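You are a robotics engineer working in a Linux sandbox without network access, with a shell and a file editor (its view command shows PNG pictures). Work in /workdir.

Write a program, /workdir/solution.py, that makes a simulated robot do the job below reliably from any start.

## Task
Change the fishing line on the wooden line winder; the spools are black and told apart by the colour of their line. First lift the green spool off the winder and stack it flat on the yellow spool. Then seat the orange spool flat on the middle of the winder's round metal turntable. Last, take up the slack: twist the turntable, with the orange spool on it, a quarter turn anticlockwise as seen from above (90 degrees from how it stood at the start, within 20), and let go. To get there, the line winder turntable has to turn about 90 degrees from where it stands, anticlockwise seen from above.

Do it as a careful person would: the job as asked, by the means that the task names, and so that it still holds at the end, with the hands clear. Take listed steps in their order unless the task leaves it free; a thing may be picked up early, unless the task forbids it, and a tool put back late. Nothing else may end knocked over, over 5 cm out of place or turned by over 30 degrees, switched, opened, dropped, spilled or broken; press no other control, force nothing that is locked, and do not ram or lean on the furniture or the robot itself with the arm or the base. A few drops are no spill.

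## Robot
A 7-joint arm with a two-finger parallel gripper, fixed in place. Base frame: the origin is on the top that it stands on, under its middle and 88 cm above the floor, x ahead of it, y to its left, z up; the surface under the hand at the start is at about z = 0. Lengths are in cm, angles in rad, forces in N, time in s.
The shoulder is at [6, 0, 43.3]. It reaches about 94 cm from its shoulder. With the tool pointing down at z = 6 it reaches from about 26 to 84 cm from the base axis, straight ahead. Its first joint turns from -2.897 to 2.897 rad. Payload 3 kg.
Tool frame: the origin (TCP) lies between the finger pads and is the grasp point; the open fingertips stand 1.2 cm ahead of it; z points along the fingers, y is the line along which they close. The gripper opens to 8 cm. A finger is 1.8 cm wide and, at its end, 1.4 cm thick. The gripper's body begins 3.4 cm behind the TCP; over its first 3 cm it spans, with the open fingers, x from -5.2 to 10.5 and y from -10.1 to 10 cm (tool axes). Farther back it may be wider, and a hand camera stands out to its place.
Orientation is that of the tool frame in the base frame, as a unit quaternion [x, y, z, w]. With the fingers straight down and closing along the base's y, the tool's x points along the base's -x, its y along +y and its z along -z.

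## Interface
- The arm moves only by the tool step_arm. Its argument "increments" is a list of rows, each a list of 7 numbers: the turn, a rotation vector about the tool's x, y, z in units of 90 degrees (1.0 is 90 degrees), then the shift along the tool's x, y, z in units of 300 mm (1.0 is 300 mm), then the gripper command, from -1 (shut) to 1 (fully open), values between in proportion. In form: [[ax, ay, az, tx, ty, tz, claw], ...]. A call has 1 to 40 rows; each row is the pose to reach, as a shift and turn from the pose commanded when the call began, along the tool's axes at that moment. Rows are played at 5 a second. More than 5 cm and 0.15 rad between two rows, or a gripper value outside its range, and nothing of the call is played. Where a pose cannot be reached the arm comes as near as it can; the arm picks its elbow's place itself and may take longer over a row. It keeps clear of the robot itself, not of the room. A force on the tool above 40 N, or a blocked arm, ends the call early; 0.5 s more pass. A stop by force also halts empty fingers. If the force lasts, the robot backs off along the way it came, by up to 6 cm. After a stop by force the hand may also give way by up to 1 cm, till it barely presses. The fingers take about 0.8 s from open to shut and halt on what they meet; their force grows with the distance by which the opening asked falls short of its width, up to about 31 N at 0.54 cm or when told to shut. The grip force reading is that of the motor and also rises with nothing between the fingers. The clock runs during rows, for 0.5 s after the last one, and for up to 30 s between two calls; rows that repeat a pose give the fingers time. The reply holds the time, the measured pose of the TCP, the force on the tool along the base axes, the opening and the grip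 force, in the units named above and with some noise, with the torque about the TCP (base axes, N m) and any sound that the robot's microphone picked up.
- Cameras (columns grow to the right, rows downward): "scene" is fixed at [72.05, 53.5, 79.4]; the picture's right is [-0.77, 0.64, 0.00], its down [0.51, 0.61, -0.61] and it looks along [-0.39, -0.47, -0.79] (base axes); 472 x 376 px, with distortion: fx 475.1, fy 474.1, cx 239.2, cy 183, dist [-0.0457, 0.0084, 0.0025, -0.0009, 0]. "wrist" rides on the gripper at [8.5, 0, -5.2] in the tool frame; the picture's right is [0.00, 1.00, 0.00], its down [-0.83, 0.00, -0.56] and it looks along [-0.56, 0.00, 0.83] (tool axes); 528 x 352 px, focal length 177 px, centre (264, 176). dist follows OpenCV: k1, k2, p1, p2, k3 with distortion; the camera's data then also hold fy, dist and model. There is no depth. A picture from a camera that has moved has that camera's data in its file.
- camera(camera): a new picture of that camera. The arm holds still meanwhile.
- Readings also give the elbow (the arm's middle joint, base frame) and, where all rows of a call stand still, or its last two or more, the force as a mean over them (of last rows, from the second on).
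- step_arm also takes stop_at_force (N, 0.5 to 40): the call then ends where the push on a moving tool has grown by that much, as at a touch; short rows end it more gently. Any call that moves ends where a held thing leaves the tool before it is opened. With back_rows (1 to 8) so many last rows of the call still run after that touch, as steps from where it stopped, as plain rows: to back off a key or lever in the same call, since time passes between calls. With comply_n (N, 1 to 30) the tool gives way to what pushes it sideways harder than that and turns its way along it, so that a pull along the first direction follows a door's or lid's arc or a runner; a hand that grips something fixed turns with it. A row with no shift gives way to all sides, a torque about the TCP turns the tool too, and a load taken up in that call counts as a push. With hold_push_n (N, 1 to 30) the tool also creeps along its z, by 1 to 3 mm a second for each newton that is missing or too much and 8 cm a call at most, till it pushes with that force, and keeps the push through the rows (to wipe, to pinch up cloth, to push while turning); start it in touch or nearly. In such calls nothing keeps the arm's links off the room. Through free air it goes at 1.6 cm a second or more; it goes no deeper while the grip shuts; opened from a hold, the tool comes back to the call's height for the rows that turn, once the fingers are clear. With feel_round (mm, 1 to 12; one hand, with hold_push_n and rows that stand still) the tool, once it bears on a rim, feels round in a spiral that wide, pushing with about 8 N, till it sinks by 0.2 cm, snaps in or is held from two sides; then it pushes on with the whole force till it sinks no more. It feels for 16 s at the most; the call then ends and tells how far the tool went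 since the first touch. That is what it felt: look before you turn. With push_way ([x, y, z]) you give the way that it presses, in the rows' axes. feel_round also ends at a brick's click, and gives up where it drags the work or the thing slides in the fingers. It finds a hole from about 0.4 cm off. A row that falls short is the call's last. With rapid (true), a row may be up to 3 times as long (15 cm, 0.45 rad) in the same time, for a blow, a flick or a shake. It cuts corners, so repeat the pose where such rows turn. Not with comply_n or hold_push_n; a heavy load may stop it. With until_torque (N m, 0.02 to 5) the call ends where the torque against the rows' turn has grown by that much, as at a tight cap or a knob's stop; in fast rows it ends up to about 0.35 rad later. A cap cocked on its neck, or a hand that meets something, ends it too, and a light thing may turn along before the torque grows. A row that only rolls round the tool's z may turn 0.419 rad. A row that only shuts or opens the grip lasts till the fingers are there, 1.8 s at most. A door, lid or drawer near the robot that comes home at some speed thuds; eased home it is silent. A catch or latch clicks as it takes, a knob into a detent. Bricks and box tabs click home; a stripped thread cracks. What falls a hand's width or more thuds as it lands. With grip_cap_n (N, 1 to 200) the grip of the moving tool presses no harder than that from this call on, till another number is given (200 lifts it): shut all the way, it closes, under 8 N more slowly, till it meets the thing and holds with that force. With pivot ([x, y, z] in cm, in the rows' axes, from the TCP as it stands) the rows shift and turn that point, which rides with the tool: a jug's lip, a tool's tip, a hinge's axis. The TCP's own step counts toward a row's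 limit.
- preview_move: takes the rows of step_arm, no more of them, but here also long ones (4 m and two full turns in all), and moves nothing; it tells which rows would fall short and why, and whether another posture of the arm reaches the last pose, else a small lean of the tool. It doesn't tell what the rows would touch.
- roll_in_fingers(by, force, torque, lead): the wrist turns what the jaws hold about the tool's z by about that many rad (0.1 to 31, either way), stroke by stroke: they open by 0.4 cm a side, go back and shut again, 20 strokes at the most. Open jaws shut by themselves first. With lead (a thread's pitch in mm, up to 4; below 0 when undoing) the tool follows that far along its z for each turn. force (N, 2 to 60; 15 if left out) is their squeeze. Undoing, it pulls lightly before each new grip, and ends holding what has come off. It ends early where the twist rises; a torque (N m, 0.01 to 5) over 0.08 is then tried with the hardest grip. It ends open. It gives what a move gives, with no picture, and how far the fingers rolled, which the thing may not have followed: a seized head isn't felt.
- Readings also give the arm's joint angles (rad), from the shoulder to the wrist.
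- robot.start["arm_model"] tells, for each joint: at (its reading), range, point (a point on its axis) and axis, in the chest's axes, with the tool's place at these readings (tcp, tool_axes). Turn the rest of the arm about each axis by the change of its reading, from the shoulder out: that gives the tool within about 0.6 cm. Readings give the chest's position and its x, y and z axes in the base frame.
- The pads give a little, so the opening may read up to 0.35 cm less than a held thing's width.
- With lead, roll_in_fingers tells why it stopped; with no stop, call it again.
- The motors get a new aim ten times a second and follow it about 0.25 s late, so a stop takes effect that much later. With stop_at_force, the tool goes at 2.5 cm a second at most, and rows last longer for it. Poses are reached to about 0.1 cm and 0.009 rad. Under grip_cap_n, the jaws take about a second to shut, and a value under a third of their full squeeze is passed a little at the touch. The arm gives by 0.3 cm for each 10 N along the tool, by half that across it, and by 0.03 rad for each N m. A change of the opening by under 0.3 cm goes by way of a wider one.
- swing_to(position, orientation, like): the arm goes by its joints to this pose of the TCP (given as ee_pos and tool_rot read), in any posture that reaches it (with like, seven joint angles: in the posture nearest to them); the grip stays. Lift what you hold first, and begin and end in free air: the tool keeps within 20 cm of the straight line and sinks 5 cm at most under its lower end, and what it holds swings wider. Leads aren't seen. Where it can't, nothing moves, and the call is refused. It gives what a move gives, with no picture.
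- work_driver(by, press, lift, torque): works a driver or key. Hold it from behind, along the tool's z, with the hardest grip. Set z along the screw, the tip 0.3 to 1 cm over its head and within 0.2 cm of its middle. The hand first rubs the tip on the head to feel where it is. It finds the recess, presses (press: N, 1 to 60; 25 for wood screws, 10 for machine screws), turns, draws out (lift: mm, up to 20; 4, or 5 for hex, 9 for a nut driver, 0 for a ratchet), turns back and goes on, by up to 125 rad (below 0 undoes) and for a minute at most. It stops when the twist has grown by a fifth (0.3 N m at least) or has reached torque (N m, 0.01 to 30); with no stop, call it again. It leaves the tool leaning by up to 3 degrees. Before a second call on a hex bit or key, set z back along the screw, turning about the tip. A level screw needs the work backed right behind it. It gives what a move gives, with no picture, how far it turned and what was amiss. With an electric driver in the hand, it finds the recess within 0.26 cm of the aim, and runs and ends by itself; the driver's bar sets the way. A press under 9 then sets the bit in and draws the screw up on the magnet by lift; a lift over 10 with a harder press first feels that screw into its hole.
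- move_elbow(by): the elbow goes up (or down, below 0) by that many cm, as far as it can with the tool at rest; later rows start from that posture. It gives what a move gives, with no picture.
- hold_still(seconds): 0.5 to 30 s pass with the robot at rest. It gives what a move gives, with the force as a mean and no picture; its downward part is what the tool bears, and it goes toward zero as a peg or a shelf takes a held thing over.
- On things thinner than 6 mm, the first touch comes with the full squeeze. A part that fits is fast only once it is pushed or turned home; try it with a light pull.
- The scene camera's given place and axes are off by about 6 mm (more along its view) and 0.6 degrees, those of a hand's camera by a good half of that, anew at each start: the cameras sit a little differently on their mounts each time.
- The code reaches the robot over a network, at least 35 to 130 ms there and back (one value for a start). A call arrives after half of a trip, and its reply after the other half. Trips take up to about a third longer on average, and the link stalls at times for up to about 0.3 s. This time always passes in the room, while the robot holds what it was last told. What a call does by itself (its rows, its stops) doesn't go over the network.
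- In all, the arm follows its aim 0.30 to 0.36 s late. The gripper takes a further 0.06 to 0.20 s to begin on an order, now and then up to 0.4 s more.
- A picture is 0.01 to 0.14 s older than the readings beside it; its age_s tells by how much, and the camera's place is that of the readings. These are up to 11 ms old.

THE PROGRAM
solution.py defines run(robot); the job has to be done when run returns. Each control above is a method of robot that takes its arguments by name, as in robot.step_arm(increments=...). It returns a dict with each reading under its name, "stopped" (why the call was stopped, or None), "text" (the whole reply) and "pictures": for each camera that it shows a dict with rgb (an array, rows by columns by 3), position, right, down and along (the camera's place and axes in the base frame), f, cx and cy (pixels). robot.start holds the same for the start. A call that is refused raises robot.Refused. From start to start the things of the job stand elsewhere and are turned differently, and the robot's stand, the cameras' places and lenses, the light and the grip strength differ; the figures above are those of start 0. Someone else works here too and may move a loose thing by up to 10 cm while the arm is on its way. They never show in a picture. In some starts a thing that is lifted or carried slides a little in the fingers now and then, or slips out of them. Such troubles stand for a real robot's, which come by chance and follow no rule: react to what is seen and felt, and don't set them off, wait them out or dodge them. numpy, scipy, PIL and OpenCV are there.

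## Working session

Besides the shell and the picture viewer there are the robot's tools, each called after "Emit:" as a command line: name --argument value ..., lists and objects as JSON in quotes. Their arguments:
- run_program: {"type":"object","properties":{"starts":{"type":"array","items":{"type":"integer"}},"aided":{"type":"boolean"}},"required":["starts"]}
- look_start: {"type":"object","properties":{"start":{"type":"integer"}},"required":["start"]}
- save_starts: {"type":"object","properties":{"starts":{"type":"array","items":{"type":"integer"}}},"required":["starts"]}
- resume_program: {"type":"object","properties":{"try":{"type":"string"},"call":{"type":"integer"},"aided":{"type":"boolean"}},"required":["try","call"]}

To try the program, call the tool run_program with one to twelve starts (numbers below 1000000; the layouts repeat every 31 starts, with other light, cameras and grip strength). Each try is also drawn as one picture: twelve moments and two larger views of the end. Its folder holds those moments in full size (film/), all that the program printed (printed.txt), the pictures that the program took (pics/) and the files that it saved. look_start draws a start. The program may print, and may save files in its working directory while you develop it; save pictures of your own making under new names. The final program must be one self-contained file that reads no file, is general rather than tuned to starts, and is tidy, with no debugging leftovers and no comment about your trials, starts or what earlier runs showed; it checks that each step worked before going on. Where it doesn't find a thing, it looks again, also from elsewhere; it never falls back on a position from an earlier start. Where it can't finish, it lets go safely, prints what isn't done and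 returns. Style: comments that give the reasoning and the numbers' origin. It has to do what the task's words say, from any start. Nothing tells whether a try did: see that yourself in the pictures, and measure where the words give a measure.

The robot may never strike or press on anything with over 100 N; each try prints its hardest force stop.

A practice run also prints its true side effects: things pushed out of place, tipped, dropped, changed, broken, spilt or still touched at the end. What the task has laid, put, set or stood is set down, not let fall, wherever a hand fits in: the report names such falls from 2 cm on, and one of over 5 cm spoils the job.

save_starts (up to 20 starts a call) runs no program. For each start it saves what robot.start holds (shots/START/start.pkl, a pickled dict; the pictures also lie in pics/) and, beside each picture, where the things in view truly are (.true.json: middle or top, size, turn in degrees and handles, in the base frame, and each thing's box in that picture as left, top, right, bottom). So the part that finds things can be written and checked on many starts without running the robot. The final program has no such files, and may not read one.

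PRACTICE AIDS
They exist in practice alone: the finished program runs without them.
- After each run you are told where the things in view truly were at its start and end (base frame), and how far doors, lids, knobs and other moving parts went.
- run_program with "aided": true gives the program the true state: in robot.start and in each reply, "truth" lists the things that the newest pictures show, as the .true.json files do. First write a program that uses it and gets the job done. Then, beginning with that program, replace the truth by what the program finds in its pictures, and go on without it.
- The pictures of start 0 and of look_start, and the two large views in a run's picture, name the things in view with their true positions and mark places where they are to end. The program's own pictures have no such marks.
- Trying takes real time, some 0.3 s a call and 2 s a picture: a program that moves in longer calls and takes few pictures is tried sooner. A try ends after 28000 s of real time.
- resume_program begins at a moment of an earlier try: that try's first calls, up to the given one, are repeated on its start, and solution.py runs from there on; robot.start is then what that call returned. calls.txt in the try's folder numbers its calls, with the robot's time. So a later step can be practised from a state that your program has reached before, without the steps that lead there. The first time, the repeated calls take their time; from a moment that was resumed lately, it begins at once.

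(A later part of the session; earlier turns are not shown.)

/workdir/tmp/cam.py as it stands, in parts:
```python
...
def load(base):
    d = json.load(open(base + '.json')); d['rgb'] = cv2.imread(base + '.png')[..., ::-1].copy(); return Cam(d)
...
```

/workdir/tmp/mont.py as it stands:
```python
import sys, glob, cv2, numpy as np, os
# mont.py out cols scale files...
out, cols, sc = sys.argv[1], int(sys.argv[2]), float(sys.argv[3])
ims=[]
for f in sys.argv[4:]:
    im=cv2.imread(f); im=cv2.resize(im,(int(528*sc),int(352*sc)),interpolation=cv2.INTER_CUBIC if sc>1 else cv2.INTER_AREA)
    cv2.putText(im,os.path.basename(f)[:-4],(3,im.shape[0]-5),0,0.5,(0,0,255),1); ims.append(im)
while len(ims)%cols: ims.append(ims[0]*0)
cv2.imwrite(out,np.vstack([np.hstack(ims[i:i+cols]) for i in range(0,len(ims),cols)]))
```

View /workdir/tmp/m.png

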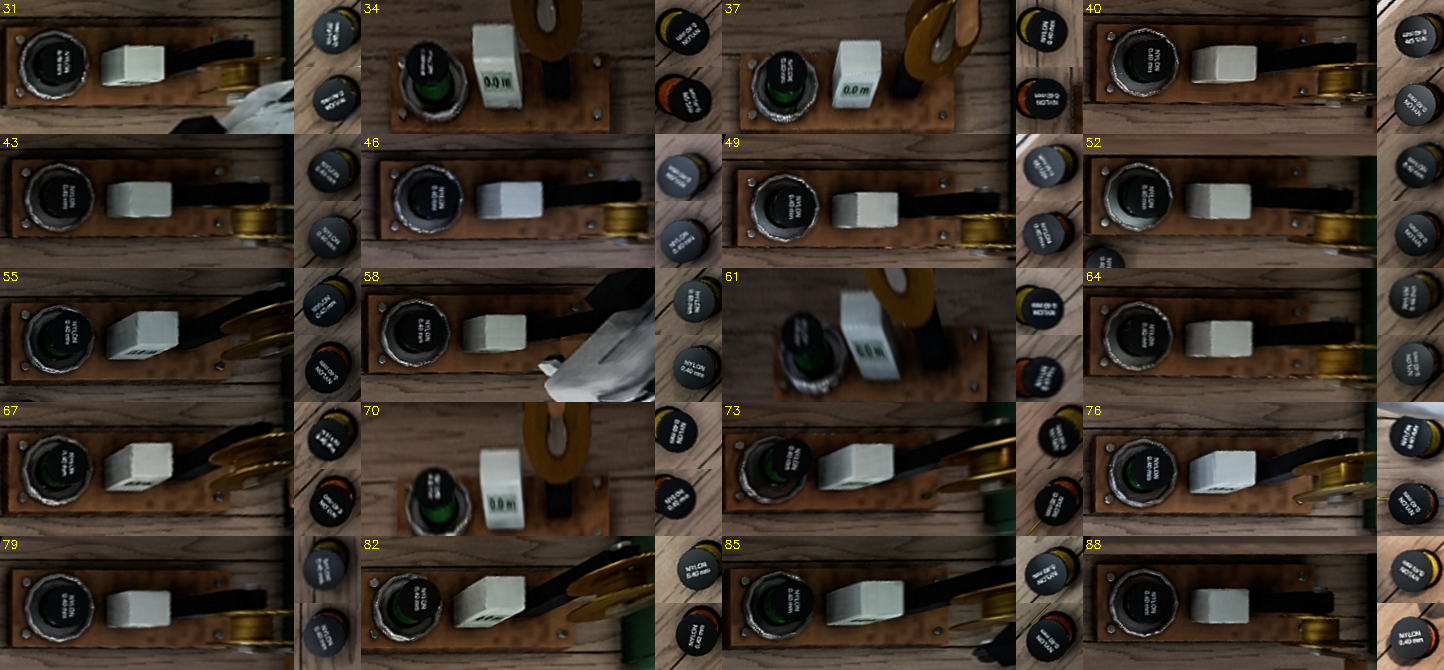

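```bash
cd /workdir; mkdir -p src; cat > src/p1_vision.py <<'E'
import cv2
import numpy as np
from scipy.ndimage import maximum_filter
from scipy.spatial.transform import Rotation

SPOOL_R = 3.2
SPOOL_H = 2.4
SEAT_Z = 2.3
BOARD_Z = 1.8
RIM_R = 4.75
RIM_Z = 2.5
UP = np.array([0.0, 0.0, 1.0])


def heading(angle):
    """Level unit vector(s) at the given angle(s) from the base's x axis."""
    angle = np.asarray(angle, float)
    return np.stack([np.cos(angle), np.sin(angle), np.zeros_like(angle)], -1)


def ring(count):
    return heading(np.arange(count) * 2 * np.pi / count)


def at_height(point, z):
    return np.array([point[0], point[1], z], float)


def grid(centre, half, step):
    """Square level grid of points round a centre, at the centre's height."""
    ticks = np.arange(-round(half / step), round(half / step) + 1) * step
    x, y = np.meshgrid(ticks, ticks)
    return np.asarray(centre, float) + np.stack([x, y, np.zeros_like(x)], -1)


class View:
    def __init__(self, picture, shift=(0.0, 0.0, 0.0), on_hand=False):
        self.rgb = np.asarray(picture["rgb"], np.float32)
        self.eye = np.asarray(picture["position"], float) + shift
        left, _, right = np.linalg.svd([picture["right"], picture["down"], picture["along"]])
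        self.axes = left @ right
        self.focal = np.array([picture["f"], picture.get("fy", picture["f"])])
        self.centre = np.array([picture["cx"], picture["cy"]])
        self.dist = np.asarray(picture.get("dist", np.zeros(5)), float)
        self.on_hand = on_hand
        log = np.log(cv2.GaussianBlur(self.rgb, (0, 0), 0.7) + 12.0)
        self.tone = np.dstack([log.mean(-1), log[..., 0] - log[..., 2]])

    def project(self, points):
        q = (points - self.eye) @ self.axes.T
        depth = np.maximum(q[..., 2], 1e-3)
        x, y = np.clip(q[..., 0] / depth, -2, 2), np.clip(q[..., 1] / depth, -2, 2)
        if self.dist.any():
            k1, k2, p1, p2, k3 = self.dist
            r2 = x * x + y * y
            k = 1 + r2 * (k1 + r2 * (k2 + r2 * k3))
            x, y = (x * k + 2 * p1 * x * y + p2 * (r2 + 2 * x * x),
                    y * k + 2 * p2 * x * y + p1 * (r2 + 2 * y * y))
        return np.stack([x, y], -1) * self.focal + self.centre

    def sees(self, points):
        pixel = self.project(points)
        rows, columns = self.rgb.shape[:2]
        return ((pixel > 0) & (pixel < (columns - 1, rows - 1))).all(-1)

    def sample(self, points, image=None):
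        image = self.tone if image is None else image
        pixel = self.project(points).astype(np.float32).reshape(-1, 2)
        width = 1024
        padded = np.resize(pixel, (-(-len(pixel) // width), width, 2))
        values = cv2.remap(image, padded, None, cv2.INTER_LINEAR, borderMode=cv2.BORDER_REPLICATE)
        return values.reshape(padded.size // 2, -1)[:len(pixel)].reshape(*points.shape[:-1], -1)


def spool_likeness(view, tops):
    tops = tops[..., None, :]
    out = ring(16)
    far = ((tops - view.eye) * out).sum(-1, keepdims=True) > 0
    inside = view.sample(tops + 2.65 * out)
    outside = view.sample(tops + 3.9 * out - np.where(far, 0, SPOOL_H) * UP)
    label = view.sample(tops + np.vstack([0.4 * ring(4), 0.9 * ring(8), 1.4 * ring(12)]))
    step = (outside - inside) @ (1.0, 2.0)
    edge = np.sort(np.minimum(step, 1.0), -1)[..., :10].mean(-1)
    uneven = np.abs(inside - np.roll(inside, 1, -2)).mean(-2) @ (1.0, 2.0)
    print_ = label[..., 0].mean(-1) - inside[..., 0].mean(-1)
    return edge, uneven, print_, inside[..., 1].mean(-1)


def winder_likeness(view, seats, angle):
    along, across = heading(angle), heading(angle + np.pi / 2)

    def tone(places, z):
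        places = np.asarray(places, float)
        return view.sample(seats[..., None, :] * (1, 1, 0) + places[:, :1] * along + places[:, 1:2] * across + z * UP).mean(-2)
    lengthwise = np.arange(4, 25, 4)
    board = tone([(a, b) for a in lengthwise for b in (-4.6, 3.8)] + [(-5.5, -1.5), (-5.5, 1.5)], BOARD_Z)
    bench = tone([(a, b) for a in lengthwise - 4 for b in (-9, 9)], 0.0)
    dish = tone(np.vstack([3.8 * ring(8), 1.8 * ring(4)]), SEAT_Z)
    box = tone([(a, b) for a in (8.8, 10.5, 12.2) for b in (-2, 0.2)], 5.5)
    terms = np.stack([board[..., 1] - bench[..., 1], board[..., 1] - dish[..., 1],
                      board[..., 1] - box[..., 1], box[..., 0] - board[..., 0], box[..., 0] - dish[..., 0]], -1)
    return terms
E
cat > tmp/data.py <<'E'
import pickle, json, glob, numpy as np
def starts():
    for s in sorted(int(p.split('/')[1]) for p in glob.glob('shots/*')):
        d=pickle.load(open(f'shots/{s}/start.pkl','rb'))
        t=json.load(open(f'shots/{s}/pics/000_scene.true.json'))['things']
        sp=[np.array(x['centre']) for x in t if x['name']=='line spool']
        seat=[x for x in t if 'seat' in x['name']][0]
        yield s,d,sp,np.array(seat['top']),np.radians(seat['yaw'])
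E
cat > tmp/a.py <<'E'
import sys,time; sys.path+=['tmp','src']
from p1_vision import *; from data import *
np.set_printoptions(precision=2,suppress=True,linewidth=200)
S=[];W=[];F=[]
for s,d,sp,T,ua in starts():
    v=View(d['pictures']['scene'])
    g=grid([0,0,2.4],85,.5); ok=v.sees(g)&(np.hypot(g[...,0],g[...,1])<88)
    e=np.stack(spool_likeness(v,g[ok]),-1); P=g[ok]
    sc=np.minimum(e[:,0]-e[:,1],2*e[:,2])
    true=np.zeros(len(P),bool)
    for p in sp[1:]:
        m=np.linalg.norm(P[:,:2]-p[:2],axis=1)<3; true|=m
        i=np.flatnonzero(m)[sc[m].argmax()]; S.append([s,sc[i],*e[i],np.linalg.norm(P[i,:2]-p[:2])])
    true|=np.linalg.norm(P[:,:2]-T[:2],axis=1)<9
    i=np.flatnonzero(~true)[sc[~true].argmax()]; F.append([s,sc[i],*e[i],*P[i,:2]])
    t=winder_likeness(v,grid(T,2.5,.5).reshape(-1,3),ua); k=(t/[.2,.4,.5,.8,.8]).min(1).argmax(); W.append(t[k])
S=np.array(S);W=np.array(W);F=np.array(F)
print(np.percentile(S,[0,5,50,95,100],axis=0)); print(S[S[:,1].argsort()[:6]]); print(F[(-F[:,1]).argsort()[:8]]); print(np.percentile(W,[0,5,50,95,100],axis=0))
E
time python3 tmp/a.py
```

```text
[[ 0.    0.19  0.42  0.06  0.11 -0.41  0.1 ]
 [ 4.05  0.69  0.83  0.09  0.41 -0.29  0.28]
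 [45.    0.83  1.    0.15  0.72 -0.15  0.88]
 [85.95  0.89  1.    0.24  1.    0.02  2.06]
 [90.    0.91  1.    0.33  1.15  0.16  2.35]]
[[84.    0.19  0.42  0.23  0.11 -0.17  0.58]
 [15.    0.5   0.83  0.33  0.66 -0.06  1.58]
 [56.    0.58  0.84  0.26  0.52 -0.16  1.  ]
 [57.    0.63  0.9   0.27  0.61 -0.15  0.82]
 [ 2.    0.65  0.75  0.09  0.33 -0.25  0.5 ]
 [40.    0.67  0.78  0.12  0.41 -0.09  1.06]]
[[ 87.     0.55   0.7    0.15   0.3   -0.07  79.5   20.  ]
 [ 37.     0.42   0.61   0.19   0.23  -0.22  70.    17.5 ]
 [ 52.     0.33   0.49   0.16   0.31  -0.25 -27.5   15.5 ]
 [ 64.     0.29   0.51   0.22   0.18  -0.25 -29.5   15.5 ]
 [ 80.     0.28   0.6    0.33   0.15  -1.52  10.    36.  ]
 [  2.     0.28   0.67   0.19   0.14  -0.15 -29.5  -57.5 ]
 [ 27.     0.27   0.61   0.26   0.14  -0.16  55.5  -30.5 ]
 [ 50.     0.26   0.6    0.34   0.24  -0.1  -31.    14.5 ]]
[[0.1  0.31 0.3  0.47 1.15]
 [0.22 0.48 0.56 1.01 1.29]
 [0.4  0.75 0.75 1.29 1.67]
 [0.46 0.83 0.83 1.41 1.82]
 [0.59 0.91 0.87 1.48 1.89]]
real	0m27.882s
user	0m25.003s
sys	0m3.899s
```

```bash
cd /workdir; python3 - <<'E'
s=open('src/p1_vision.py').read()
s=s.replace("""    return terms
""","""    terms /= (0.4, 0.75, 0.75, 1.3, 1.65)
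    return (terms.min(-1) + np.minimum(terms, 1).mean(-1)) / 2


def find_winder(view, centre, half):
    best = None
    angles = np.radians(np.arange(0, 360, 10))
    for step, half in ((1.2, half), (0.3, 1.5)):
        seats = grid(at_height(centre, SEAT_Z), half, step)
        seats = seats[view.sees(seats) & (np.hypot(seats[..., 0], seats[..., 1]) < 88)]
        if not len(seats):
            return None
        scores = np.array([winder_likeness(view, seats, angle) for angle in angles])
        i, j = np.unravel_index(scores.argmax(), scores.shape)
        centre, angle, score = seats[j], angles[i], scores[i, j]
        angles = angle + np.radians(np.arange(-10, 11, 2))
    return centre, angle, score
""")
open('src/p1_vision.py','w').write(s)
E
cat > tmp/a.py <<'E'
import sys,time; sys.path+=['tmp','src']
from p1_vision import *; from data import *
np.set_printoptions(precision=2,suppress=True,linewidth=200)
W=[]
for s,d,sp,T,ua in starts():
    v=View(d['pictures']['scene'])
    t=time.time(); c,a,sc=find_winder(v,[0,0],85)
    W.append([s,sc,np.linalg.norm(c-T),np.degrees((a-ua+np.pi)%(2*np.pi)-np.pi),time.time()-t])
W=np.array(W)
print(np.percentile(W,[0,5,50,95,100],axis=0)); print(W[W[:,1].argsort()[:5]]); print(W[(-W[:,2]).argsort()[:5]])
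E
time python3 tmp/a.py; python3 tmp/mont.py tmp/m.png 2 1 shots/84/pics/000_scene.png shots/87/pics/000_scene.png
```

```text
[[   0.      0.46    0.28 -159.      0.63]
 [   4.5     0.72    0.62   -3.      0.79]
 [  45.      0.98    1.51    1.      1.64]
 [  85.5     1.03    3.88   12.      2.22]
 [  90.      1.05  131.63  177.      2.41]]
[[ 45.     0.46  13.15  80.     1.69]
 [ 66.     0.6  131.63 177.     2.01]
 [ 65.     0.61 108.89  47.     1.3 ]
 [ 59.     0.71   1.98   5.     1.75]
 [ 69.     0.72   1.8    5.     1.73]]
[[  66.      0.6   131.63  177.      2.01]
 [  65.      0.61  108.89   47.      1.3 ]
 [   4.      0.76   50.53 -159.      2.07]
 [  45.      0.46   13.15   80.      1.69]
 [  23.      0.86    4.01   -5.      0.68]]
real	2m21.047s
user	2m3.087s
sys	0m25.282s
```

View /workdir/tmp/m.png

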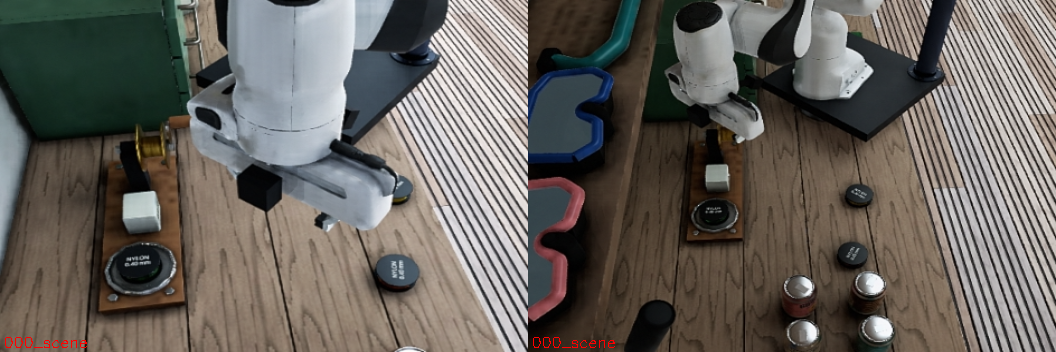

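```bash
cd /workdir; python3 tmp/mont.py tmp/m.png 4 0.9 shots/{4,45,65,66}/pics/000_scene.png
```

```text
(no output)
```

View /workdir/tmp/m.png

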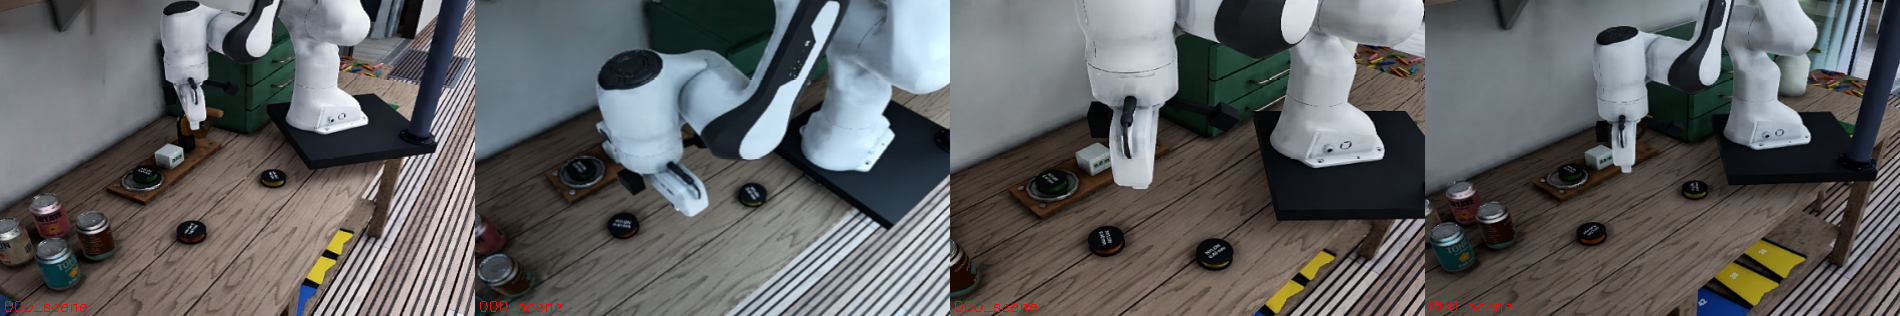

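```bash
cd /workdir; python3 - <<'E'
import sys; sys.path+=['tmp']
from data import *
E=np.array([d['ee_pos'] for s,d,*_ in starts()]); print(E.min(0),E.max(0))
E
cat > tmp/base.py <<'E'
import numpy as np, pickle, time
from scipy.spatial.transform import Rotation as Rot

DOWN = Rot.from_quat([0, 1, 0, 0])
def down(cam_dir):
    return Rot.from_euler('z', cam_dir - np.pi) * DOWN
def hd(a): return np.array([np.cos(a), np.sin(a), 0])

class Arm:
    def __init__(s, robot):
        s.r = robot; s.last = robot.start; s.grip = 1.0; s.log = []; s.phi = np.pi; s.truth = {}
    @property
    def p(s): return np.array(s.last['ee_pos'], float)
    @property
    def R(s): return Rot.from_quat(s.last['tool_rot'])
    def move(s, p=None, phi=None, step=3.0, turn=0.13, hold=1, grip=None, **kw):
        if grip is not None: s.grip = grip
        p0, R0 = s.p, s.R
        p1 = p0 if p is None else np.asarray(p, float)
        f1 = s.phi if phi is None else phi
        n = int(max(1, np.ceil(np.linalg.norm(p1 - p0) / step), np.ceil(abs(f1 - s.phi) / turn)))
        if n + hold > 40:
            s.move((p0 + p1) / 2, (f1 + s.phi) / 2, step, turn, 0, **kw); return s.move(p1, f1, step, turn, hold, **kw)
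        rows = [list((R0.inv() * down(s.phi + (f1 - s.phi) * k / n)).as_rotvec() / (np.pi / 2)) + list(R0.inv().apply((p1 - p0) * k / n) / 30) + [s.grip] for k in range(1, n + 1)]
        rows += [rows[-1]] * hold
        s.phi = f1
        s.last = s.r.step_arm(increments=[[float(x) for x in r] for r in rows], **kw)
        l = s.last
        print('move', np.round(p1, 2), 'err', np.round(s.p - p1, 2), np.round((down(f1).inv() * s.R).as_rotvec(), 3), l['stopped'], 'F', l['ft_force'], 'T', l['torque'], 'w', l['gripper_width'], 'j7', l['joint angles'][6], 't', l['time_s'], [k for k in l if k not in ('stopped','text','time_s','ee_pos','tool_rot','ft_force','torque','gripper_width','gripper_force','joint angles','elbow','chest position','chest axes','pictures','truth','joints allow a turn about the tool\'s z of')])
        return l
    def snap(s, tag='', cam='wrist'):
        r = s.r.camera(camera=cam)
        s.log.append(dict(tag=tag, cam=cam, pic=r['pictures'][cam], truth=r.get('truth'), p=s.p, q=s.last['tool_rot'], w=s.last['gripper_width']))
        return r
    def save(s):
        pickle.dump(s.log, open('log.pkl', 'wb'))
E
cat tmp/base.py > solution.py; cat >> solution.py <<'E'

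def run(robot):
    a = Arm(robot)
    try: job(robot, a)
    finally: a.save()

def job(robot, a):
    th = robot.start['truth']
    sp = [np.array(t['centre']) for t in th if t['name'] == 'line spool'][:3]
    seat = [t for t in th if 'seat' in t['name']][0]
    T = np.array(seat['top']); ua = np.radians(seat['yaw']) % (2 * np.pi)
    u = hd(ua); w = hd(ua + np.pi / 2); Z = np.array([0, 0, 1.])
    def at(p, z): return np.array([p[0], p[1], z])
    def near(r, p):
        c = [np.array(t['centre']) for t in r['truth'] if t['name'] == 'line spool']
        return min(c, key=lambda q: np.linalg.norm(q - p))
    def ph(p, rel): return np.arctan2(p[1], p[0] - 6) + np.radians(rel)
    mid = np.mean(sp, 0)
    a.move(at(mid, max(a.p[2], 24))); a.move(at(mid, 24), ph(mid, 180)); a.snap('survey'); a.snap('scene', 'scene')
    a.move(None, ph(mid, 110)); a.snap('survey')
    for k in (1, 2):
        p = sp[k]; rel = 330 if k == 1 else 180
        f = ph(p, rel); q = at(p, 14) + 4 * hd(f)
        a.move(q, f); r = a.snap('st0'); a.move(q + 2 * hd(f + np.pi / 2)); a.snap('st1'); a.move(q + 2 * hd(f)); r = a.snap('st2')
        sp[k] = near(r, p)
    a.move(at(T - 12 * w, 14), ua - np.pi / 2)
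    G = sp[0]
    for d, z in ((-115, 12), (-70, 8), (-25, 12), (-70, 15)):
        a.move(at(G, z), ua + np.radians(d)); r = a.snap('cal')
    G = near(r, G)
    a.move(at(G, 7), ua - np.pi / 2); a.snap('g7')
    a.move(at(G, 4.6), step=1, stop_at_force=6)
    a.move(at(G, 3.3), step=.1, stop_at_force=3); print('RIM TOUCH', a.p)
    a.move(at(G, 4.3)); a.snap('gopen')
    a.move(grip=-1, hold=2); a.snap('gshut')
    a.move(at(G, 6.8), step=1.5); a.snap('glift')
    Y = sp[1]; f = ph(Y, 330); out = hd(ph(Y, 0))
    a.move(at(T - 12 * w, 6.8), step=2); a.move(at(Y + 9 * out, 6.8), f, step=2); r = a.snap('ylook'); Y = near(r, Y)
    a.move(at(Y + 6 * hd(f + np.pi / 2), 6.8), step=2); a.snap('yside')
    a.move(at(Y, 6.0), step=2); a.snap('yover')
    a.move(at(Y, 3.8), step=.2, stop_at_force=3); a.snap('ydown')
    a.move(grip=1, hold=2); a.snap('yopen')
    a.move(at(Y + out, 7.0)); a.snap('yup'); a.move(at(Y + 5 * out, 12.0)); r = a.snap('yup')
    O = sp[2]; f = ph(O, 180)
    a.move(at(O, 14), f); r = a.snap('o14'); O = near(r, O)
    a.move(at(O, 9), f); r = a.snap('o9'); O = near(r, O)
    a.move(at(O, 5), f); r = a.snap('o5'); O = near(r, O)
    a.move(at(O, 2.0), step=1, stop_at_force=6); a.move(grip=-1, hold=2); a.snap('oshut')
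    a.move(at(O, 6.8), step=1.5); a.snap('olift')
    f = ua - np.radians(115)
    a.move(at(T - 7 * hd(f + np.pi / 2), 6.8), f, step=2); a.snap('tside')
    a.move(at(T, 6.5), f, step=2); a.snap('tover')
    a.move(at(T, 3.8), step=.2, stop_at_force=3); a.snap('tw')
    for k in range(1, 7):
        a.move(None, f + k * np.pi / 12, turn=0.06, hold_push_n=8); a.snap('tw')
    a.move(grip=1, hold=2); a.snap('twopen')
    a.move(at(T, 12)); a.snap('end'); a.move(at(T - 7 * hd(a.phi), 12)); a.snap('end')
E
```

```text
[-29.7  -31.28  20.25] [55.98 53.13 33.25]
```

Emit:
run_program --starts '[1,14,25,35]' --aided true

```text
start 1: the program ran to its end; ended at 110 s after 87 calls; force stops 0; side effects: none; picture: runs/008_start1/film.png
truly, at the start (base frame, cm): line spool middle [60.8, 9.9, 3.5], turned 135.0 degrees; line spool middle [38.3, 29.8, 1.2], turned 90.0 degrees; line spool middle [52.4, 37.8, 1.2], turned 86.0 degrees; line winder's spool seat top [60.8, 9.9, 2.3], turned -135.0 degrees; line winder turntable middle [60.8, 9.9, 2.1], turned to -0.0 degrees (shut 0.0, open 360.0)
truly, at the end (base frame, cm): line spool middle [38.4, 29.7, 3.6], turned 13.0 degrees; line spool middle [38.3, 29.8, 1.2], turned 90.0 degrees; line spool middle [61.0, 9.9, 3.5], turned 67.0 degrees; line winder's spool seat top [60.8, 9.9, 2.3], turned -47.0 degrees; line winder turntable middle [60.8, 9.9, 2.1], turned to 87.5 degrees (shut 0.0, open 360.0); empty can middle [84.0, 22.1, 5.8], turned -175.0 degrees; empty can middle [74.8, 31.3, 5.8], turned -75.0 degrees; line winder crank middle [43.9, -0.1, 14.0], turned to -0.0 degrees (shut 0.0, open 360.0); empty can middle [91.1, 29.1, 5.8], turned 135.0 degrees; empty can middle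 [81.9, 38.3, 5.8], turned -125.0 degrees
truly, parts that move: line winder turntable turns from 0 (shut) to 360 (open) degrees: -0 at the start, -0.6 to 87.5 on the way, 87.5 at the end; line winder crank turns from 0 (shut) to 360 (open) degrees: -0 at the start, -0 to -0 on the way, -0 at the end
0.037 t 75.7 []
move [52.4 37.8  5. ] err [ 0.15 -0.14 -0.11] [ 0.     0.    -0.002] None F [0.1, -0.5, 0.4] T [0.01, 0.01, -0.02] w 7.98 j7 -0.04 t 77.1 []
move [52.4 37.8  2. ] err [-0.08 -0.05  0.16] [ 0.     0.    -0.002] None F [-0.6, -0.6, -0.8] T [0.02, -0.01, 0.0] w 7.98 j7 -0.037 t 79.3 []
move [52.32 37.75  2.16] err [-0.01 -0.01 -0.01] [-0.002 -0.001  0.005] None F [-0.3, -0.1, -0.5] T [0.04, 0.01, -0.02] w 6.16 j7 -0.033 t 81.2 ['mean force']
move [52.4 37.8  6.8] err [ 0.05  0.09 -0.02] [-0.002 -0.001  0.005] None F [0.2, -0.5, -0.7] T [-0.01, -0.01, 0.02] w 6.16 j7 -0.028 t 83.0 []
move [67.38 12.29  6.8 ] err [0.11 0.03 0.07] [-0.    -0.007 -0.011] None F [-0.3, -0.4, 0.2] T [0.01, 0.02, -0.01] w 6.16 j7 1.049 t 87.0 []
move [60.8  9.9  6.5] err [ 0.09  0.18 -0.09] [0.004 0.002 0.005] None F [-0.4, -1.2, -0.5] T [0.04, 0.02, 0.0] w 6.15 j7 0.965 t 89.0 []
move [60.8  9.9  3.8] err [-0.03  0.06  0.59] [-0.005  0.003 -0.004] stopped in row 14: the force on the tool changed by as much as was asked; the commanded pose now lies on the row's line, as far along as the tool got F [-0.1, 0.0, 0.4] T [-0.01, -0.01, 0.0] w 6.15 j7 0.932 t 92.4 ['stopped in row 14']
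move [60.77  9.96  4.39] err [ 0.03 -0.02 -0.02] [-0.004  0.     0.005] None F [-1.3, -0.2, 6.6] T [0.02, 0.02, 0.02] w 6.15 j7 0.731 t 94.4 []
move [60.8   9.94  4.37] err [0.05 0.   0.05] [ 0.002 -0.001 -0.   ] None F [-0.9, 0.1, 7.1] T [0.15, -0.12, -0.01] w 6.15 j7 0.529 t 96.4 []
move [60.85  9.94  4.42] err [ 0.02  0.01 -0.01] [-0.    -0.002 -0.003] None F [2.4, -0.5, 5.4] T [0.15, -0.09, -0.02] w 6.15 j7 0.323 t 98.4 []
move [60.87  9.95  4.41] err [-0.01  0.01  0.  ] [-0.002  0.     0.006] None F [0.3, 1.4, 8.6] T [0.14, -0.06, -0.02] w 6.15 j7 0.131 t 100.5 []
move [60.86  9.96  4.41] err [ 0.   -0.01  0.  ] [-0.002  0.004 -0.003] None F [-1.6, 0.4, 6.3] T [0.15, -0.11, -0.02] w 6.15 j7 -0.07 t 102.5 []
move [60.86  9.95  4.41] err [ 0.01 -0.01  0.  ] [-0.     0.002 -0.001] None F [0.4, 1.1, 6.6] T [0.22, -0.02, 0.01] w 6.15 j7 -0.257 t 104.5 []
move [60.87  9.94  4.41] err [-0.16  0.03 -0.41] [ 0.006 -0.001 -0.001] None F [-0.2, 2.4, 1.5] T [0.09, -0.03, -0.03] w 7.98 j7 -0.251 t 106.3 ['mean force']
move [60.8  9.9 12. ] err [-0.06 -0.09  0.16] [-0.003  0.004  0.001] None F [-0.9, 1.0, -0.3] T [-0.02, 0.03, 0.02] w 7.97 j7 -0.244 t 107.9 []
move [67.38 12.29 12.  ] err [ 0.12  0.02 -0.11] [0.004 0.001 0.001] None F [0.6, 0.3, -0.4] T [0.0, 0.02, -0.03] w 7.97 j7 -0.206 t 109.6 []

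start 14: the program crashed; ended at 98 s after 76 calls; force stops 3, the hardest at 40 N; side effects: none; picture: runs/008_start14/film.png
truly, at the start (base frame, cm): line spool middle [50.0, -36.0, 3.5], turned 90.0 degrees; line spool middle [25.2, -5.0, 1.2], turned 74.0 degrees; line spool middle [51.8, -16.7, 1.2], turned 129.0 degrees; line winder's spool seat top [50.0, -36.0, 2.3], turned 180.0 degrees; line winder turntable middle [50.0, -36.0, 2.1], turned to -0.0 degrees (shut 0.0, open 360.0); lure drawer middle [-7.0, -35.7, 23.4], slid to 0.0 (shut 0.0, open 17.0); line winder crank middle [31.0, -31.1, 14.0], turned to -0.0 degrees (shut 0.0, open 360.0); spool drawer middle [-7.0, -35.7, 14.2], slid to 0.0 (shut 0.0, open 17.0); sinker drawer middle [-7.0, -35.7, 5.0], slid to 0.0 (shut 0.0, open 17.0)
truly, at the end (base frame, cm): line spool middle [52.2, -16.4, 1.2], turned 130.0 degrees; line winder's spool seat top [50.0, -36.0, 2.3], turned 155.0 degrees; line winder turntable middle [50.0, -36.0, 2.1], turned to -24.9 degrees (shut 0.0, open 360.0); line winder crank middle [31.0, -31.1, 14.0], turned to -0.0 degrees (shut 0.0, open 360.0); empty can middle [75.0, -31.4, 5.8], turned 140.0 degrees; empty can middle [75.0, -18.4, 5.8], turned -120.0 degrees
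truly, parts that move: line winder turntable turns from 0 (shut) to 360 (open) degrees: -0 at the start, -25.1 to -0 on the way, -24.9 at the end; lure drawer slides from 0 (shut) to 170 (open) mm: 0 at the start, 0 to 0 on the way, 0 at the end; line winder crank turns from 0 (shut) to 360 (open) degrees: -0 at the start, -0 to -0 on the way, -0 at the end; spool drawer slides from 0 (shut) to 170 (open) mm: 0 at the start, 0 to 0 on the way, 0 at the end; sinker drawer slides from 0 (shut) to 170 (open) mm: 0 at the start, 0 to 0 on the way, 0 at the end
ng left the tool; the commanded pose is now the measured one F [0.1, 0.7, -0.3] T [0.01, 0.01, 0.0] w 0.0 j7 -0.901 t 85.1 ['stopped in row 5']
move [ 56.34 -38.96   6.8 ] err [-0.13 -0.    0.07] [ 0.001 -0.002  0.003] None F [0.6, 0.5, -0.4] T [0.01, 0.03, -0.05] w 0.0 j7 0.66 t 88.7 []
move [ 50.  -36.    6.5] err [ 0.04 -0.09  0.08] [ 0.001 -0.002  0.001] None F [0.2, -0.6, -0.6] T [0.0, -0.01, 0.02] w 0.0 j7 0.529 t 90.6 []
move [ 50.  -36.    3.8] err [ 0.    0.   -0.21] [ 0.001 -0.002  0.001] None F [0.5, -0.8, -0.3] T [0.0, 0.0, 0.0] w 0.0 j7 0.531 t 94.4 []
move [ 50.   -36.     3.59] err [ 0.09  0.09 -0.07] [ 0.008 -0.006  0.159] stopped in row 4: the force on the tool passed its limit at 40 N (the readings are from after the stop); the commanded pose is now the measured one F [-1.0, -0.3, 2.0] T [0.03, 0.1, 0.08] w 0.0 j7 0.433 t 95.8 ['stops so far', 'stopped in row 4']
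move [ 50.09 -35.91   3.52] err [ 0.07  0.06 -0.02] [0.015 0.005 0.31 ] stopped in row 3: the force on the tool passed its limit at 40 N (the readings are from after the stop); the commanded pose is now the measured one F [0.4, 0.1, 0.1] T [0.0, 0.03, 0.03] w 0.0 j7 0.328 t 97.0 ['stops so far', 'stopped in row 3']
move [ 50.16 -35.85   3.5 ] err [0.05 0.12 0.02] [0.013 0.001 0.505] stopped in row 2: the force on the tool passed its limit at 40 N (the readings are from after the stop); the commanded pose is now the measured one F [-0.1, -0.9, 0.2] T [-0.01, -0.02, -0.02] w 0.0 j7 0.262 t 98.0 ['stops so far', 'stopped in row 2']
Traceback (most recent call last):
  File "solution.py", line 40, in run
    try: job(robot, a)
         ~~~^^^^^^^^^^
  File "solution.py", line 91, in job
    a.move(None, f + k * np.pi / 12, turn=0.06, hold_push_n=8); a.snap('tw')
    ~~~~~~^^^^^^^^^^^^^^^^^^^^^^^^^^^^^^^^^^^^^^^^^^^^^^^^^^^^
  File "solution.py", line 27, in move
    s.last = s.r.step_arm(increments=[[float(x) for x in r] for r in rows], **kw)
             ~~~~~~~~~~~~^^^^^^^^^^^^^^^^^^^^^^^^^^^^^^^^^^^^^^^^^^^^^^^^^^^^^^^^
Refused: row 1 steps farther than a row can; nothing moved

start 25: the program crashed; ended at 97 s after 74 calls; force stops 2, the hardest at 40 N; side effects: line spool was dragged, not carried; picture: runs/008_start25/film.png
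truly, at the start (base frame, cm): line spool middle [53.7, 9.9, 3.5], turned 135.0 degrees; line spool middle [27.1, 29.6, 1.2], turned 93.0 degrees; line spool middle [42.4, 39.7, 1.2], turned -165.0 degrees; line winder's spool seat top [53.7, 9.9, 2.3], turned -135.0 degrees; line winder turntable middle [53.7, 9.9, 2.1], turned to -0.0 degrees (shut 0.0, open 360.0); empty can middle [50.1, 48.9, 5.8], turned -75.0 degrees
truly, at the end (base frame, cm): line spool middle [27.0, 29.7, 3.6], turned 24.0 degrees; line spool middle [27.1, 29.6, 1.2], turned 93.0 degrees; line spool middle [39.5, 41.8, 1.2], turned -166.0 degrees; line winder's spool seat top [53.7, 9.9, 2.3], turned -131.0 degrees; line winder turntable middle [53.7, 9.9, 2.1], turned to 3.9 degrees (shut 0.0, open 360.0); line winder crank middle [36.8, -0.1, 14.0], turned to -0.0 degrees (shut 0.0, open 360.0); empty can middle [59.3, 39.7, 5.8], turned -175.0 degrees; empty can middle [50.1, 48.9, 5.8], turned -75.0 degrees
truly, parts that move: line winder turntable turns from 0 (shut) to 360 (open) degrees: -0 at the start, -2.2 to 3.9 on the way, 3.9 at the end; line winder crank turns from 0 (shut) to 360 (open) degrees: -0 at the start, -0 to -0 on the way, -0 at the end
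anged by as much as was asked; the commanded pose now lies on the row's line, as far along as the tool got F [-0.5, 0.0, 2.9] T [0.11, 0.1, 0.01] w 7.99 j7 -0.236 t 80.7 ['stopped in row 6']
move [39.27 42.36  3.55] err [0.06 0.   0.04] [ 0.01   0.002 -0.003] None F [-0.1, 2.5, 6.7] T [0.05, 0.03, 0.01] w 0.0 j7 -0.208 t 82.0 ['mean force']
move [37.1 44.1  6.8] err [-0.06 -0.1  -0.21] [ 0.003 -0.001 -0.001] None F [-0.2, 0.8, -0.4] T [0.01, 0.0, 0.0] w 0.0 j7 -0.152 t 83.6 []
move [60.28 12.29  6.8 ] err [-0.03 -0.09 -0.05] [0.003 0.005 0.001] None F [0.2, -0.2, 0.4] T [0.0, 0.03, 0.02] w 0.0 j7 0.834 t 88.5 []
move [53.7  9.9  6.5] err [-0.06  0.01 -0.02] [-0.005 -0.007  0.001] None F [0.3, -0.6, -0.4] T [0.0, -0.01, 0.01] w 0.0 j7 0.7 t 90.3 []
move [53.7  9.9  3.8] err [0.05 0.07 0.05] [0.004 0.002 0.001] None F [-0.5, 0.0, -0.1] T [0.0, 0.0, -0.01] w 0.0 j7 0.667 t 94.1 []
move [53.75  9.97  3.85] err [-0.07  0.05 -0.36] [ 0.014 -0.003  0.16 ] stopped in row 4: the force on the tool passed its limit at 40 N (the readings are from after the stop); the commanded pose is now the measured one F [-0.2, 1.2, 1.6] T [-0.06, -0.05, 0.01] w 0.0 j7 0.595 t 95.7 ['stops so far', 'stopped in row 4']
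move [53.68 10.02  3.49] err [-0.08  0.06  0.03] [0.012 0.004 0.368] stopped in row 2: the force on the tool passed its limit at 40 N (the readings are from after the stop); the commanded pose is now the measured one F [0.4, -0.5, -0.4] T [-0.02, 0.04, -0.01] w 0.0 j7 0.546 t 96.7 ['stops so far', 'stopped in row 2']
Traceback (most recent call last):
  File "solution.py", line 40, in run
    try: job(robot, a)
         ~~~^^^^^^^^^^
  File "solution.py", line 91, in job
    a.move(None, f + k * np.pi / 12, turn=0.06, hold_push_n=8); a.snap('tw')
    ~~~~~~^^^^^^^^^^^^^^^^^^^^^^^^^^^^^^^^^^^^^^^^^^^^^^^^^^^^
  File "solution.py", line 27, in move
    s.last = s.r.step_arm(increments=[[float(x) for x in r] for r in rows], **kw)
             ~~~~~~~~~~~~^^^^^^^^^^^^^^^^^^^^^^^^^^^^^^^^^^^^^^^^^^^^^^^^^^^^^^^^
Refused: row 1 steps farther than a row can; nothing moved

start 35: the program crashed; ended at 96 s after 74 calls; force stops 2, the hardest at 40 N; side effects: line spool was dragged, not carried; picture: runs/008_start35/film.png
truly, at the start (base frame, cm): line spool middle [52.9, 9.0, 3.5], turned 136.0 degrees; line spool middle [22.0, 16.3, 1.2], turned -92.0 degrees; line spool middle [45.8, 33.0, 1.2], turned 53.0 degrees; line winder's spool seat top [53.7, 9.9, 2.3], turned -135.0 degrees; line winder turntable middle [53.7, 9.9, 2.1], turned to -0.0 degrees (shut 0.0, open 360.0); line winder crank middle [36.8, -0.1, 14.0], turned to -0.0 degrees (shut 0.0, open 360.0); lure drawer middle [13.2, -30.2, 23.4], slid to 0.0 (shut 0.0, open 17.0); spool drawer middle [13.2, -30.2, 14.2], slid to 0.0 (shut 0.0, open 17.0)
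truly, at the end (base frame, cm): line spool middle [22.1, 16.3, 3.6], turned 17.0 degrees; line spool middle [22.0, 16.3, 1.2], turned -92.0 degrees; line spool middle [37.8, 34.7, 1.2], turned 50.0 degrees; line winder's spool seat top [53.7, 9.9, 2.3], turned -124.0 degrees; line winder turntable middle [53.7, 9.9, 2.1], turned to 10.5 degrees (shut 0.0, open 360.0); empty can middle [74.3, 24.7, 5.8], turned -175.0 degrees; empty can middle [65.1, 33.9, 5.8], turned -75.0 degrees; empty can middle [81.4, 31.7, 5.8], turned 135.0 degrees
truly, parts that move: line winder turntable turns from 0 (shut) to 360 (open) degrees: -0 at the start, -1.6 to 10.5 on the way, 10.5 at the end; line winder crank turns from 0 (shut) to 360 (open) degrees: -0 at the start, -0 to -0 on the way, -0 at the end; lure drawer slides from 0 (shut) to 170 (open) mm: 0 at the start, 0 to 0 on the way, 0 at the end; spool drawer slides from 0 (shut) to 170 (open) mm: 0 at the start, 0 to 0 on the way, 0 at the end
 as much as was asked; the commanded pose now lies on the row's line, as far along as the tool got F [-0.8, -0.3, 1.1] T [0.01, 0.0, 0.01] w 7.99 j7 -0.279 t 79.8 ['stopped in row 4']
move [38.19 35.67  3.62] err [ 0.02 -0.02  0.02] [ 0.005 -0.002  0.004] None F [-0.1, -0.3, -0.3] T [-0.02, 0.01, 0.02] w 0.0 j7 -0.267 t 81.1 ['mean force']
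move [36.7 36.1  6.8] err [ 0.05 -0.09  0.02] [-0.003  0.001  0.004] None F [-0.2, 1.2, 0.8] T [0.03, -0.01, 0.0] w 0.0 j7 -0.227 t 82.7 []
move [60.28 12.29  6.8 ] err [ 0.04  0.14 -0.12] [-0.003 -0.     0.001] None F [0.1, 0.0, -0.9] T [0.0, 0.0, 0.0] w 0.0 j7 0.834 t 87.2 []
move [53.7  9.9  6.5] err [ 0.   -0.08  0.11] [-0.003 -0.    -0.002] None F [1.0, 0.1, -0.3] T [-0.01, 0.01, -0.01] w 0.0 j7 0.684 t 89.0 []
move [53.7  9.9  3.8] err [ 0.08  0.07 -0.02] [-0.003 -0.    -0.002] None F [0.4, -0.2, -0.7] T [-0.01, -0.03, -0.02] w 0.0 j7 0.646 t 93.0 []
move [53.78  9.97  3.78] err [-0.04 -0.02 -0.29] [0.015 0.003 0.202] stopped in row 3: the force on the tool passed its limit at 40 N (the readings are from after the stop); the commanded pose is now the measured one F [0.2, 0.1, 1.9] T [0.0, -0.1, 0.02] w 0.0 j7 0.618 t 94.3 ['stops so far', 'stopped in row 3']
move [53.74  9.95  3.49] err [0.06 0.14 0.05] [0.008 0.004 0.393] stopped in row 2: the force on the tool passed its limit at 40 N (the readings are from after the stop); the commanded pose is now the measured one F [0.9, 0.1, 0.8] T [0.02, -0.01, 0.0] w 0.0 j7 0.548 t 95.4 ['stops so far', 'stopped in row 2']
Traceback (most recent call last):
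  File "solution.py", line 40, in run
    try: job(robot, a)
         ~~~^^^^^^^^^^
  File "solution.py", line 91, in job
    a.move(None, f + k * np.pi / 12, turn=0.06, hold_push_n=8); a.snap('tw')
    ~~~~~~^^^^^^^^^^^^^^^^^^^^^^^^^^^^^^^^^^^^^^^^^^^^^^^^^^^^
  File "solution.py", line 27, in move
    s.last = s.r.step_arm(increments=[[float(x) for x in r] for r in rows], **kw)
             ~~~~~~~~~~~~^^^^^^^^^^^^^^^^^^^^^^^^^^^^^^^^^^^^^^^^^^^^^^^^^^^^^^^^
Refused: row 1 steps farther than a row can; nothing moved
```

```bash
cd /workdir; for s in 1 14 25 35; do echo == $s; grep -B1 'RIM TOUCH' runs/008_start$s/printed.txt | cut -c1-110; done; echo; grep move runs/008_start14/printed.txt | sed -n '17,38p' | sed 's/the force on the tool changed.*got/TOUCH/; s/ T \[[^]]*\]//' | cut -c1-190; for s in 25 35; do python3 - <<E
import pickle
L=pickle.load(open('runs/008_start$s/log.pkl','rb'))
for l in L:
    if l['tag'] in('yup','o14','o9','o5','oshut'): print($s,l['tag'],l['p'],[t['centre'] for t in l['truth'] if t['name']=='line spool'])
E
done
```

```text
== 1
move [60.8  9.9  3.3] err [0.04 0.01 0.69] [ 0.004  0.    -0.008] stopped in row 10: the force on the tool cha
RIM TOUCH [60.84  9.91  3.99]
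== 14
move [ 50.  -36.    3.3] err [ 0.03 -0.04  0.69] [ 0.    -0.003  0.   ] stopped in row 8: the force on the too
RIM TOUCH [ 50.03 -36.04   3.99]
== 25
move [53.7  9.9  3.3] err [0.06 0.04 0.7 ] [-0.001  0.003  0.   ] stopped in row 10: the force on the tool cha
RIM TOUCH [53.76  9.94  4.  ]
== 35
move [52.9  9.   3.3] err [0.19 0.12 1.47] [-0.001  0.007  0.   ] stopped in row 1: the force on the tool chan
RIM TOUCH [53.09  9.12  4.77]

move [ 50.  -36.    3.3] err [ 0.03 -0.04  0.69] [ 0.    -0.003  0.   ] stopped in row 8: TOUCH F [0.2, 0.0, 0.9] w 7.98 j7 0.086 t 45.2 ['stopped in row 8']
move [ 50.  -36.    4.3] err [ 0.08  0.03 -0.06] [ 0.001 -0.001  0.   ] None F [-0.1, 0.4, 0.3] w 7.99 j7 0.087 t 46.4 []
move [ 50.08 -35.97   4.24] err [0.   0.   0.01] [ 0.    -0.003  0.   ] None F [-0.8, -0.4, -0.4] w 6.22 j7 0.087 t 48.5 ['mean force']
move [ 50.  -36.    6.8] err [-0.15 -0.02  0.09] [-0.003  0.006  0.   ] None F [0.2, -0.5, 0.3] w 6.22 j7 0.082 t 49.9 []
move [ 50.  -24.    6.8] err [ 0.12  0.01 -0.07] [ 0.001 -0.001  0.   ] None F [-0.4, -0.2, -0.4] w 6.22 j7 0.182 t 52.4 []
move [33.91 -7.27  6.8 ] err [0.06 0.01 0.05] [-0.002  0.001  0.003] None F [-0.8, 0.6, -0.8] w 6.25 j7 -3.639 t 59.6 []
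move [29.41 -0.73  6.8 ] err [-0.05 -0.11  0.05] [-0.002  0.001  0.001] None F [-0.3, 0.2, 0.2] w 6.21 j7 -3.487 t 61.6 []
move [25.2 -5.   6. ] err [ 0.17  0.06 -0.13] [ 0.006 -0.     0.001] None F [0.3, 0.2, 0.1] w 6.21 j7 -3.643 t 63.3 []
move [25.2 -5.   3.8] err [-0.02  0.05  0.83] [-0.002  0.001 -0.001] stopped in row 10: TOUCH F [0.2, 0.0, 0.7] w 6.21 j7 -3.643 t 65.9 ['stopped in row 10']
move [25.18 -4.95  4.63] err [0.   0.01 0.  ] [-0.002  0.001 -0.001] None F [0.5, 0.2, 1.2] w 7.98 j7 -3.643 t 67.3 ['mean force']
move [26.17 -5.25  7.  ] err [-0.01  0.   -0.05] [-0.002  0.001 -0.001] None F [0.6, 0.2, -0.3] w 7.98 j7 -3.623 t 68.6 []
move [30.04 -6.26 12.  ] err [0.16 0.06 0.03] [ 0.006 -0.002  0.001] None F [0.3, -0.1, -0.9] w 7.98 j7 -3.592 t 70.2 []
move [ 51.8 -16.7  14. ] err [-0.15  0.01 -0.26] [ 0.003  0.008 -0.006] None F [-0.3, 0.7, -0.4] w 7.98 j7 -0.883 t 75.4 []
move [ 51.8 -16.7   9. ] err [ 0.09  0.02 -0.02] [-0.005 -0.007  0.002] None F [0.9, -0.9, 0.0] w 7.98 j7 -0.897 t 76.9 []
move [ 51.8 -16.7   5. ] err [ 0.03 -0.01  0.02] [0.003 0.004 0.002] None F [0.2, 1.1, -0.3] w 7.98 j7 -0.895 t 78.3 []
move [ 51.8 -16.7   2. ] err [ 0.02 -0.06  0.07] [0.003 0.004 0.002] None F [0.3, 0.6, -0.5] w 7.98 j7 -0.901 t 80.5 []
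move [ 51.82 -16.76   2.07] err [-0.08  0.07  0.04] [-0.001 -0.004 -0.006] None F [-0.2, 0.0, -0.4] w 6.22 j7 -0.916 t 82.6 ['mean force']
move [ 51.8 -16.7   6.8] err [-0.01 -0.03  0.09] [-0.001 -0.004  0.002] stopped in row 5: the held thing left the tool; the commanded pose is now the measured one F [0.1, 0.7, -0.3] w 0.0 j7
move [ 56.34 -38.96   6.8 ] err [-0.13 -0.    0.07] [ 0.001 -0.002  0.003] None F [0.6, 0.5, -0.4] w 0.0 j7 0.66 t 88.7 []
move [ 50.  -36.    6.5] err [ 0.04 -0.09  0.08] [ 0.001 -0.002  0.001] None F [0.2, -0.6, -0.6] w 0.0 j7 0.529 t 90.6 []
move [ 50.  -36.    3.8] err [ 0.    0.   -0.21] [ 0.001 -0.002  0.001] None F [0.5, -0.8, -0.3] w 0.0 j7 0.531 t 94.4 []
move [ 50.   -36.     3.59] err [ 0.09  0.09 -0.07] [ 0.008 -0.006  0.159] stopped in row 4: the force on the tool passed its limit at 40 N (the readings are from after the stop); the comman
25 yup [27.71 30.37  6.99] [[27.0, 29.7, 3.6], [27.1, 29.6, 1.2], [42.4, 39.7, 1.2]]
25 yup [29.94 33.68 12.01] [[27.0, 29.7, 3.6], [27.1, 29.6, 1.2], [42.4, 39.7, 1.2]]
25 o14 [42.41 39.72 13.99] [[27.0, 29.7, 3.6], [27.1, 29.6, 1.2], [42.4, 39.7, 1.2]]
25 o9 [42.42 39.76  8.93] [[27.0, 29.7, 3.6], [27.1, 29.6, 1.2], [42.4, 39.7, 1.2]]
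25 o5 [42.38 39.63  5.02] [[27.0, 29.7, 3.6], [27.1, 29.6, 1.2], [37.1, 44.1, 1.2]]
25 oshut [39.33 42.36  3.59] [[27.0, 29.7, 3.6], [27.1, 29.6, 1.2], [39.7, 41.8, 1.2]]
35 yup [22.73 17.08  7.15] [[22.1, 16.3, 3.6], [22.0, 16.3, 1.2], [45.8, 33.0, 1.2]]
35 yup [25.36 19.66 11.85] [[22.1, 16.3, 3.6], [22.0, 16.3, 1.2], [45.8, 33.0, 1.2]]
35 o14 [45.93 33.19 13.9 ] [[22.1, 16.3, 3.6], [22.0, 16.3, 1.2], [45.8, 33.0, 1.2]]
35 o9 [45.78 32.91  9.11] [[22.1, 16.3, 3.6], [22.0, 16.3, 1.2], [39.5, 35.2, 1.2]]
35 o5 [39.53 35.3   4.87] [[22.1, 16.3, 3.6], [22.0, 16.3, 1.2], [36.7, 36.1, 1.2]]
35 oshut [38.21 35.65  3.64] [[22.1, 16.3, 3.6], [22.0, 16.3, 1.2], [37.8, 34.7, 1.2]]
```

```bash
cd /workdir; python3 - <<'E'
import pickle, cv2, numpy as np
ims=[]
for s,tags in ((1,['survey','st0','cal','yside']),(14,['st0','ylook','yover','yup']),(25,['survey','o14','o5','glift'])):
    L=pickle.load(open(f'runs/008_start{s}/log.pkl','rb'))
    for t in tags:
        l=[l for l in L if l['tag']==t][0]; im=l['pic']['rgb'][:310].copy(); cv2.putText(im,f'{s} {t}',(3,300),0,.5,(255,0,0),1); ims.append(im)
cv2.imwrite('tmp/m.png',np.vstack([np.hstack(ims[i:i+3]) for i in range(0,12,3)])[...,::-1])
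E
```

```text
(no output)
```

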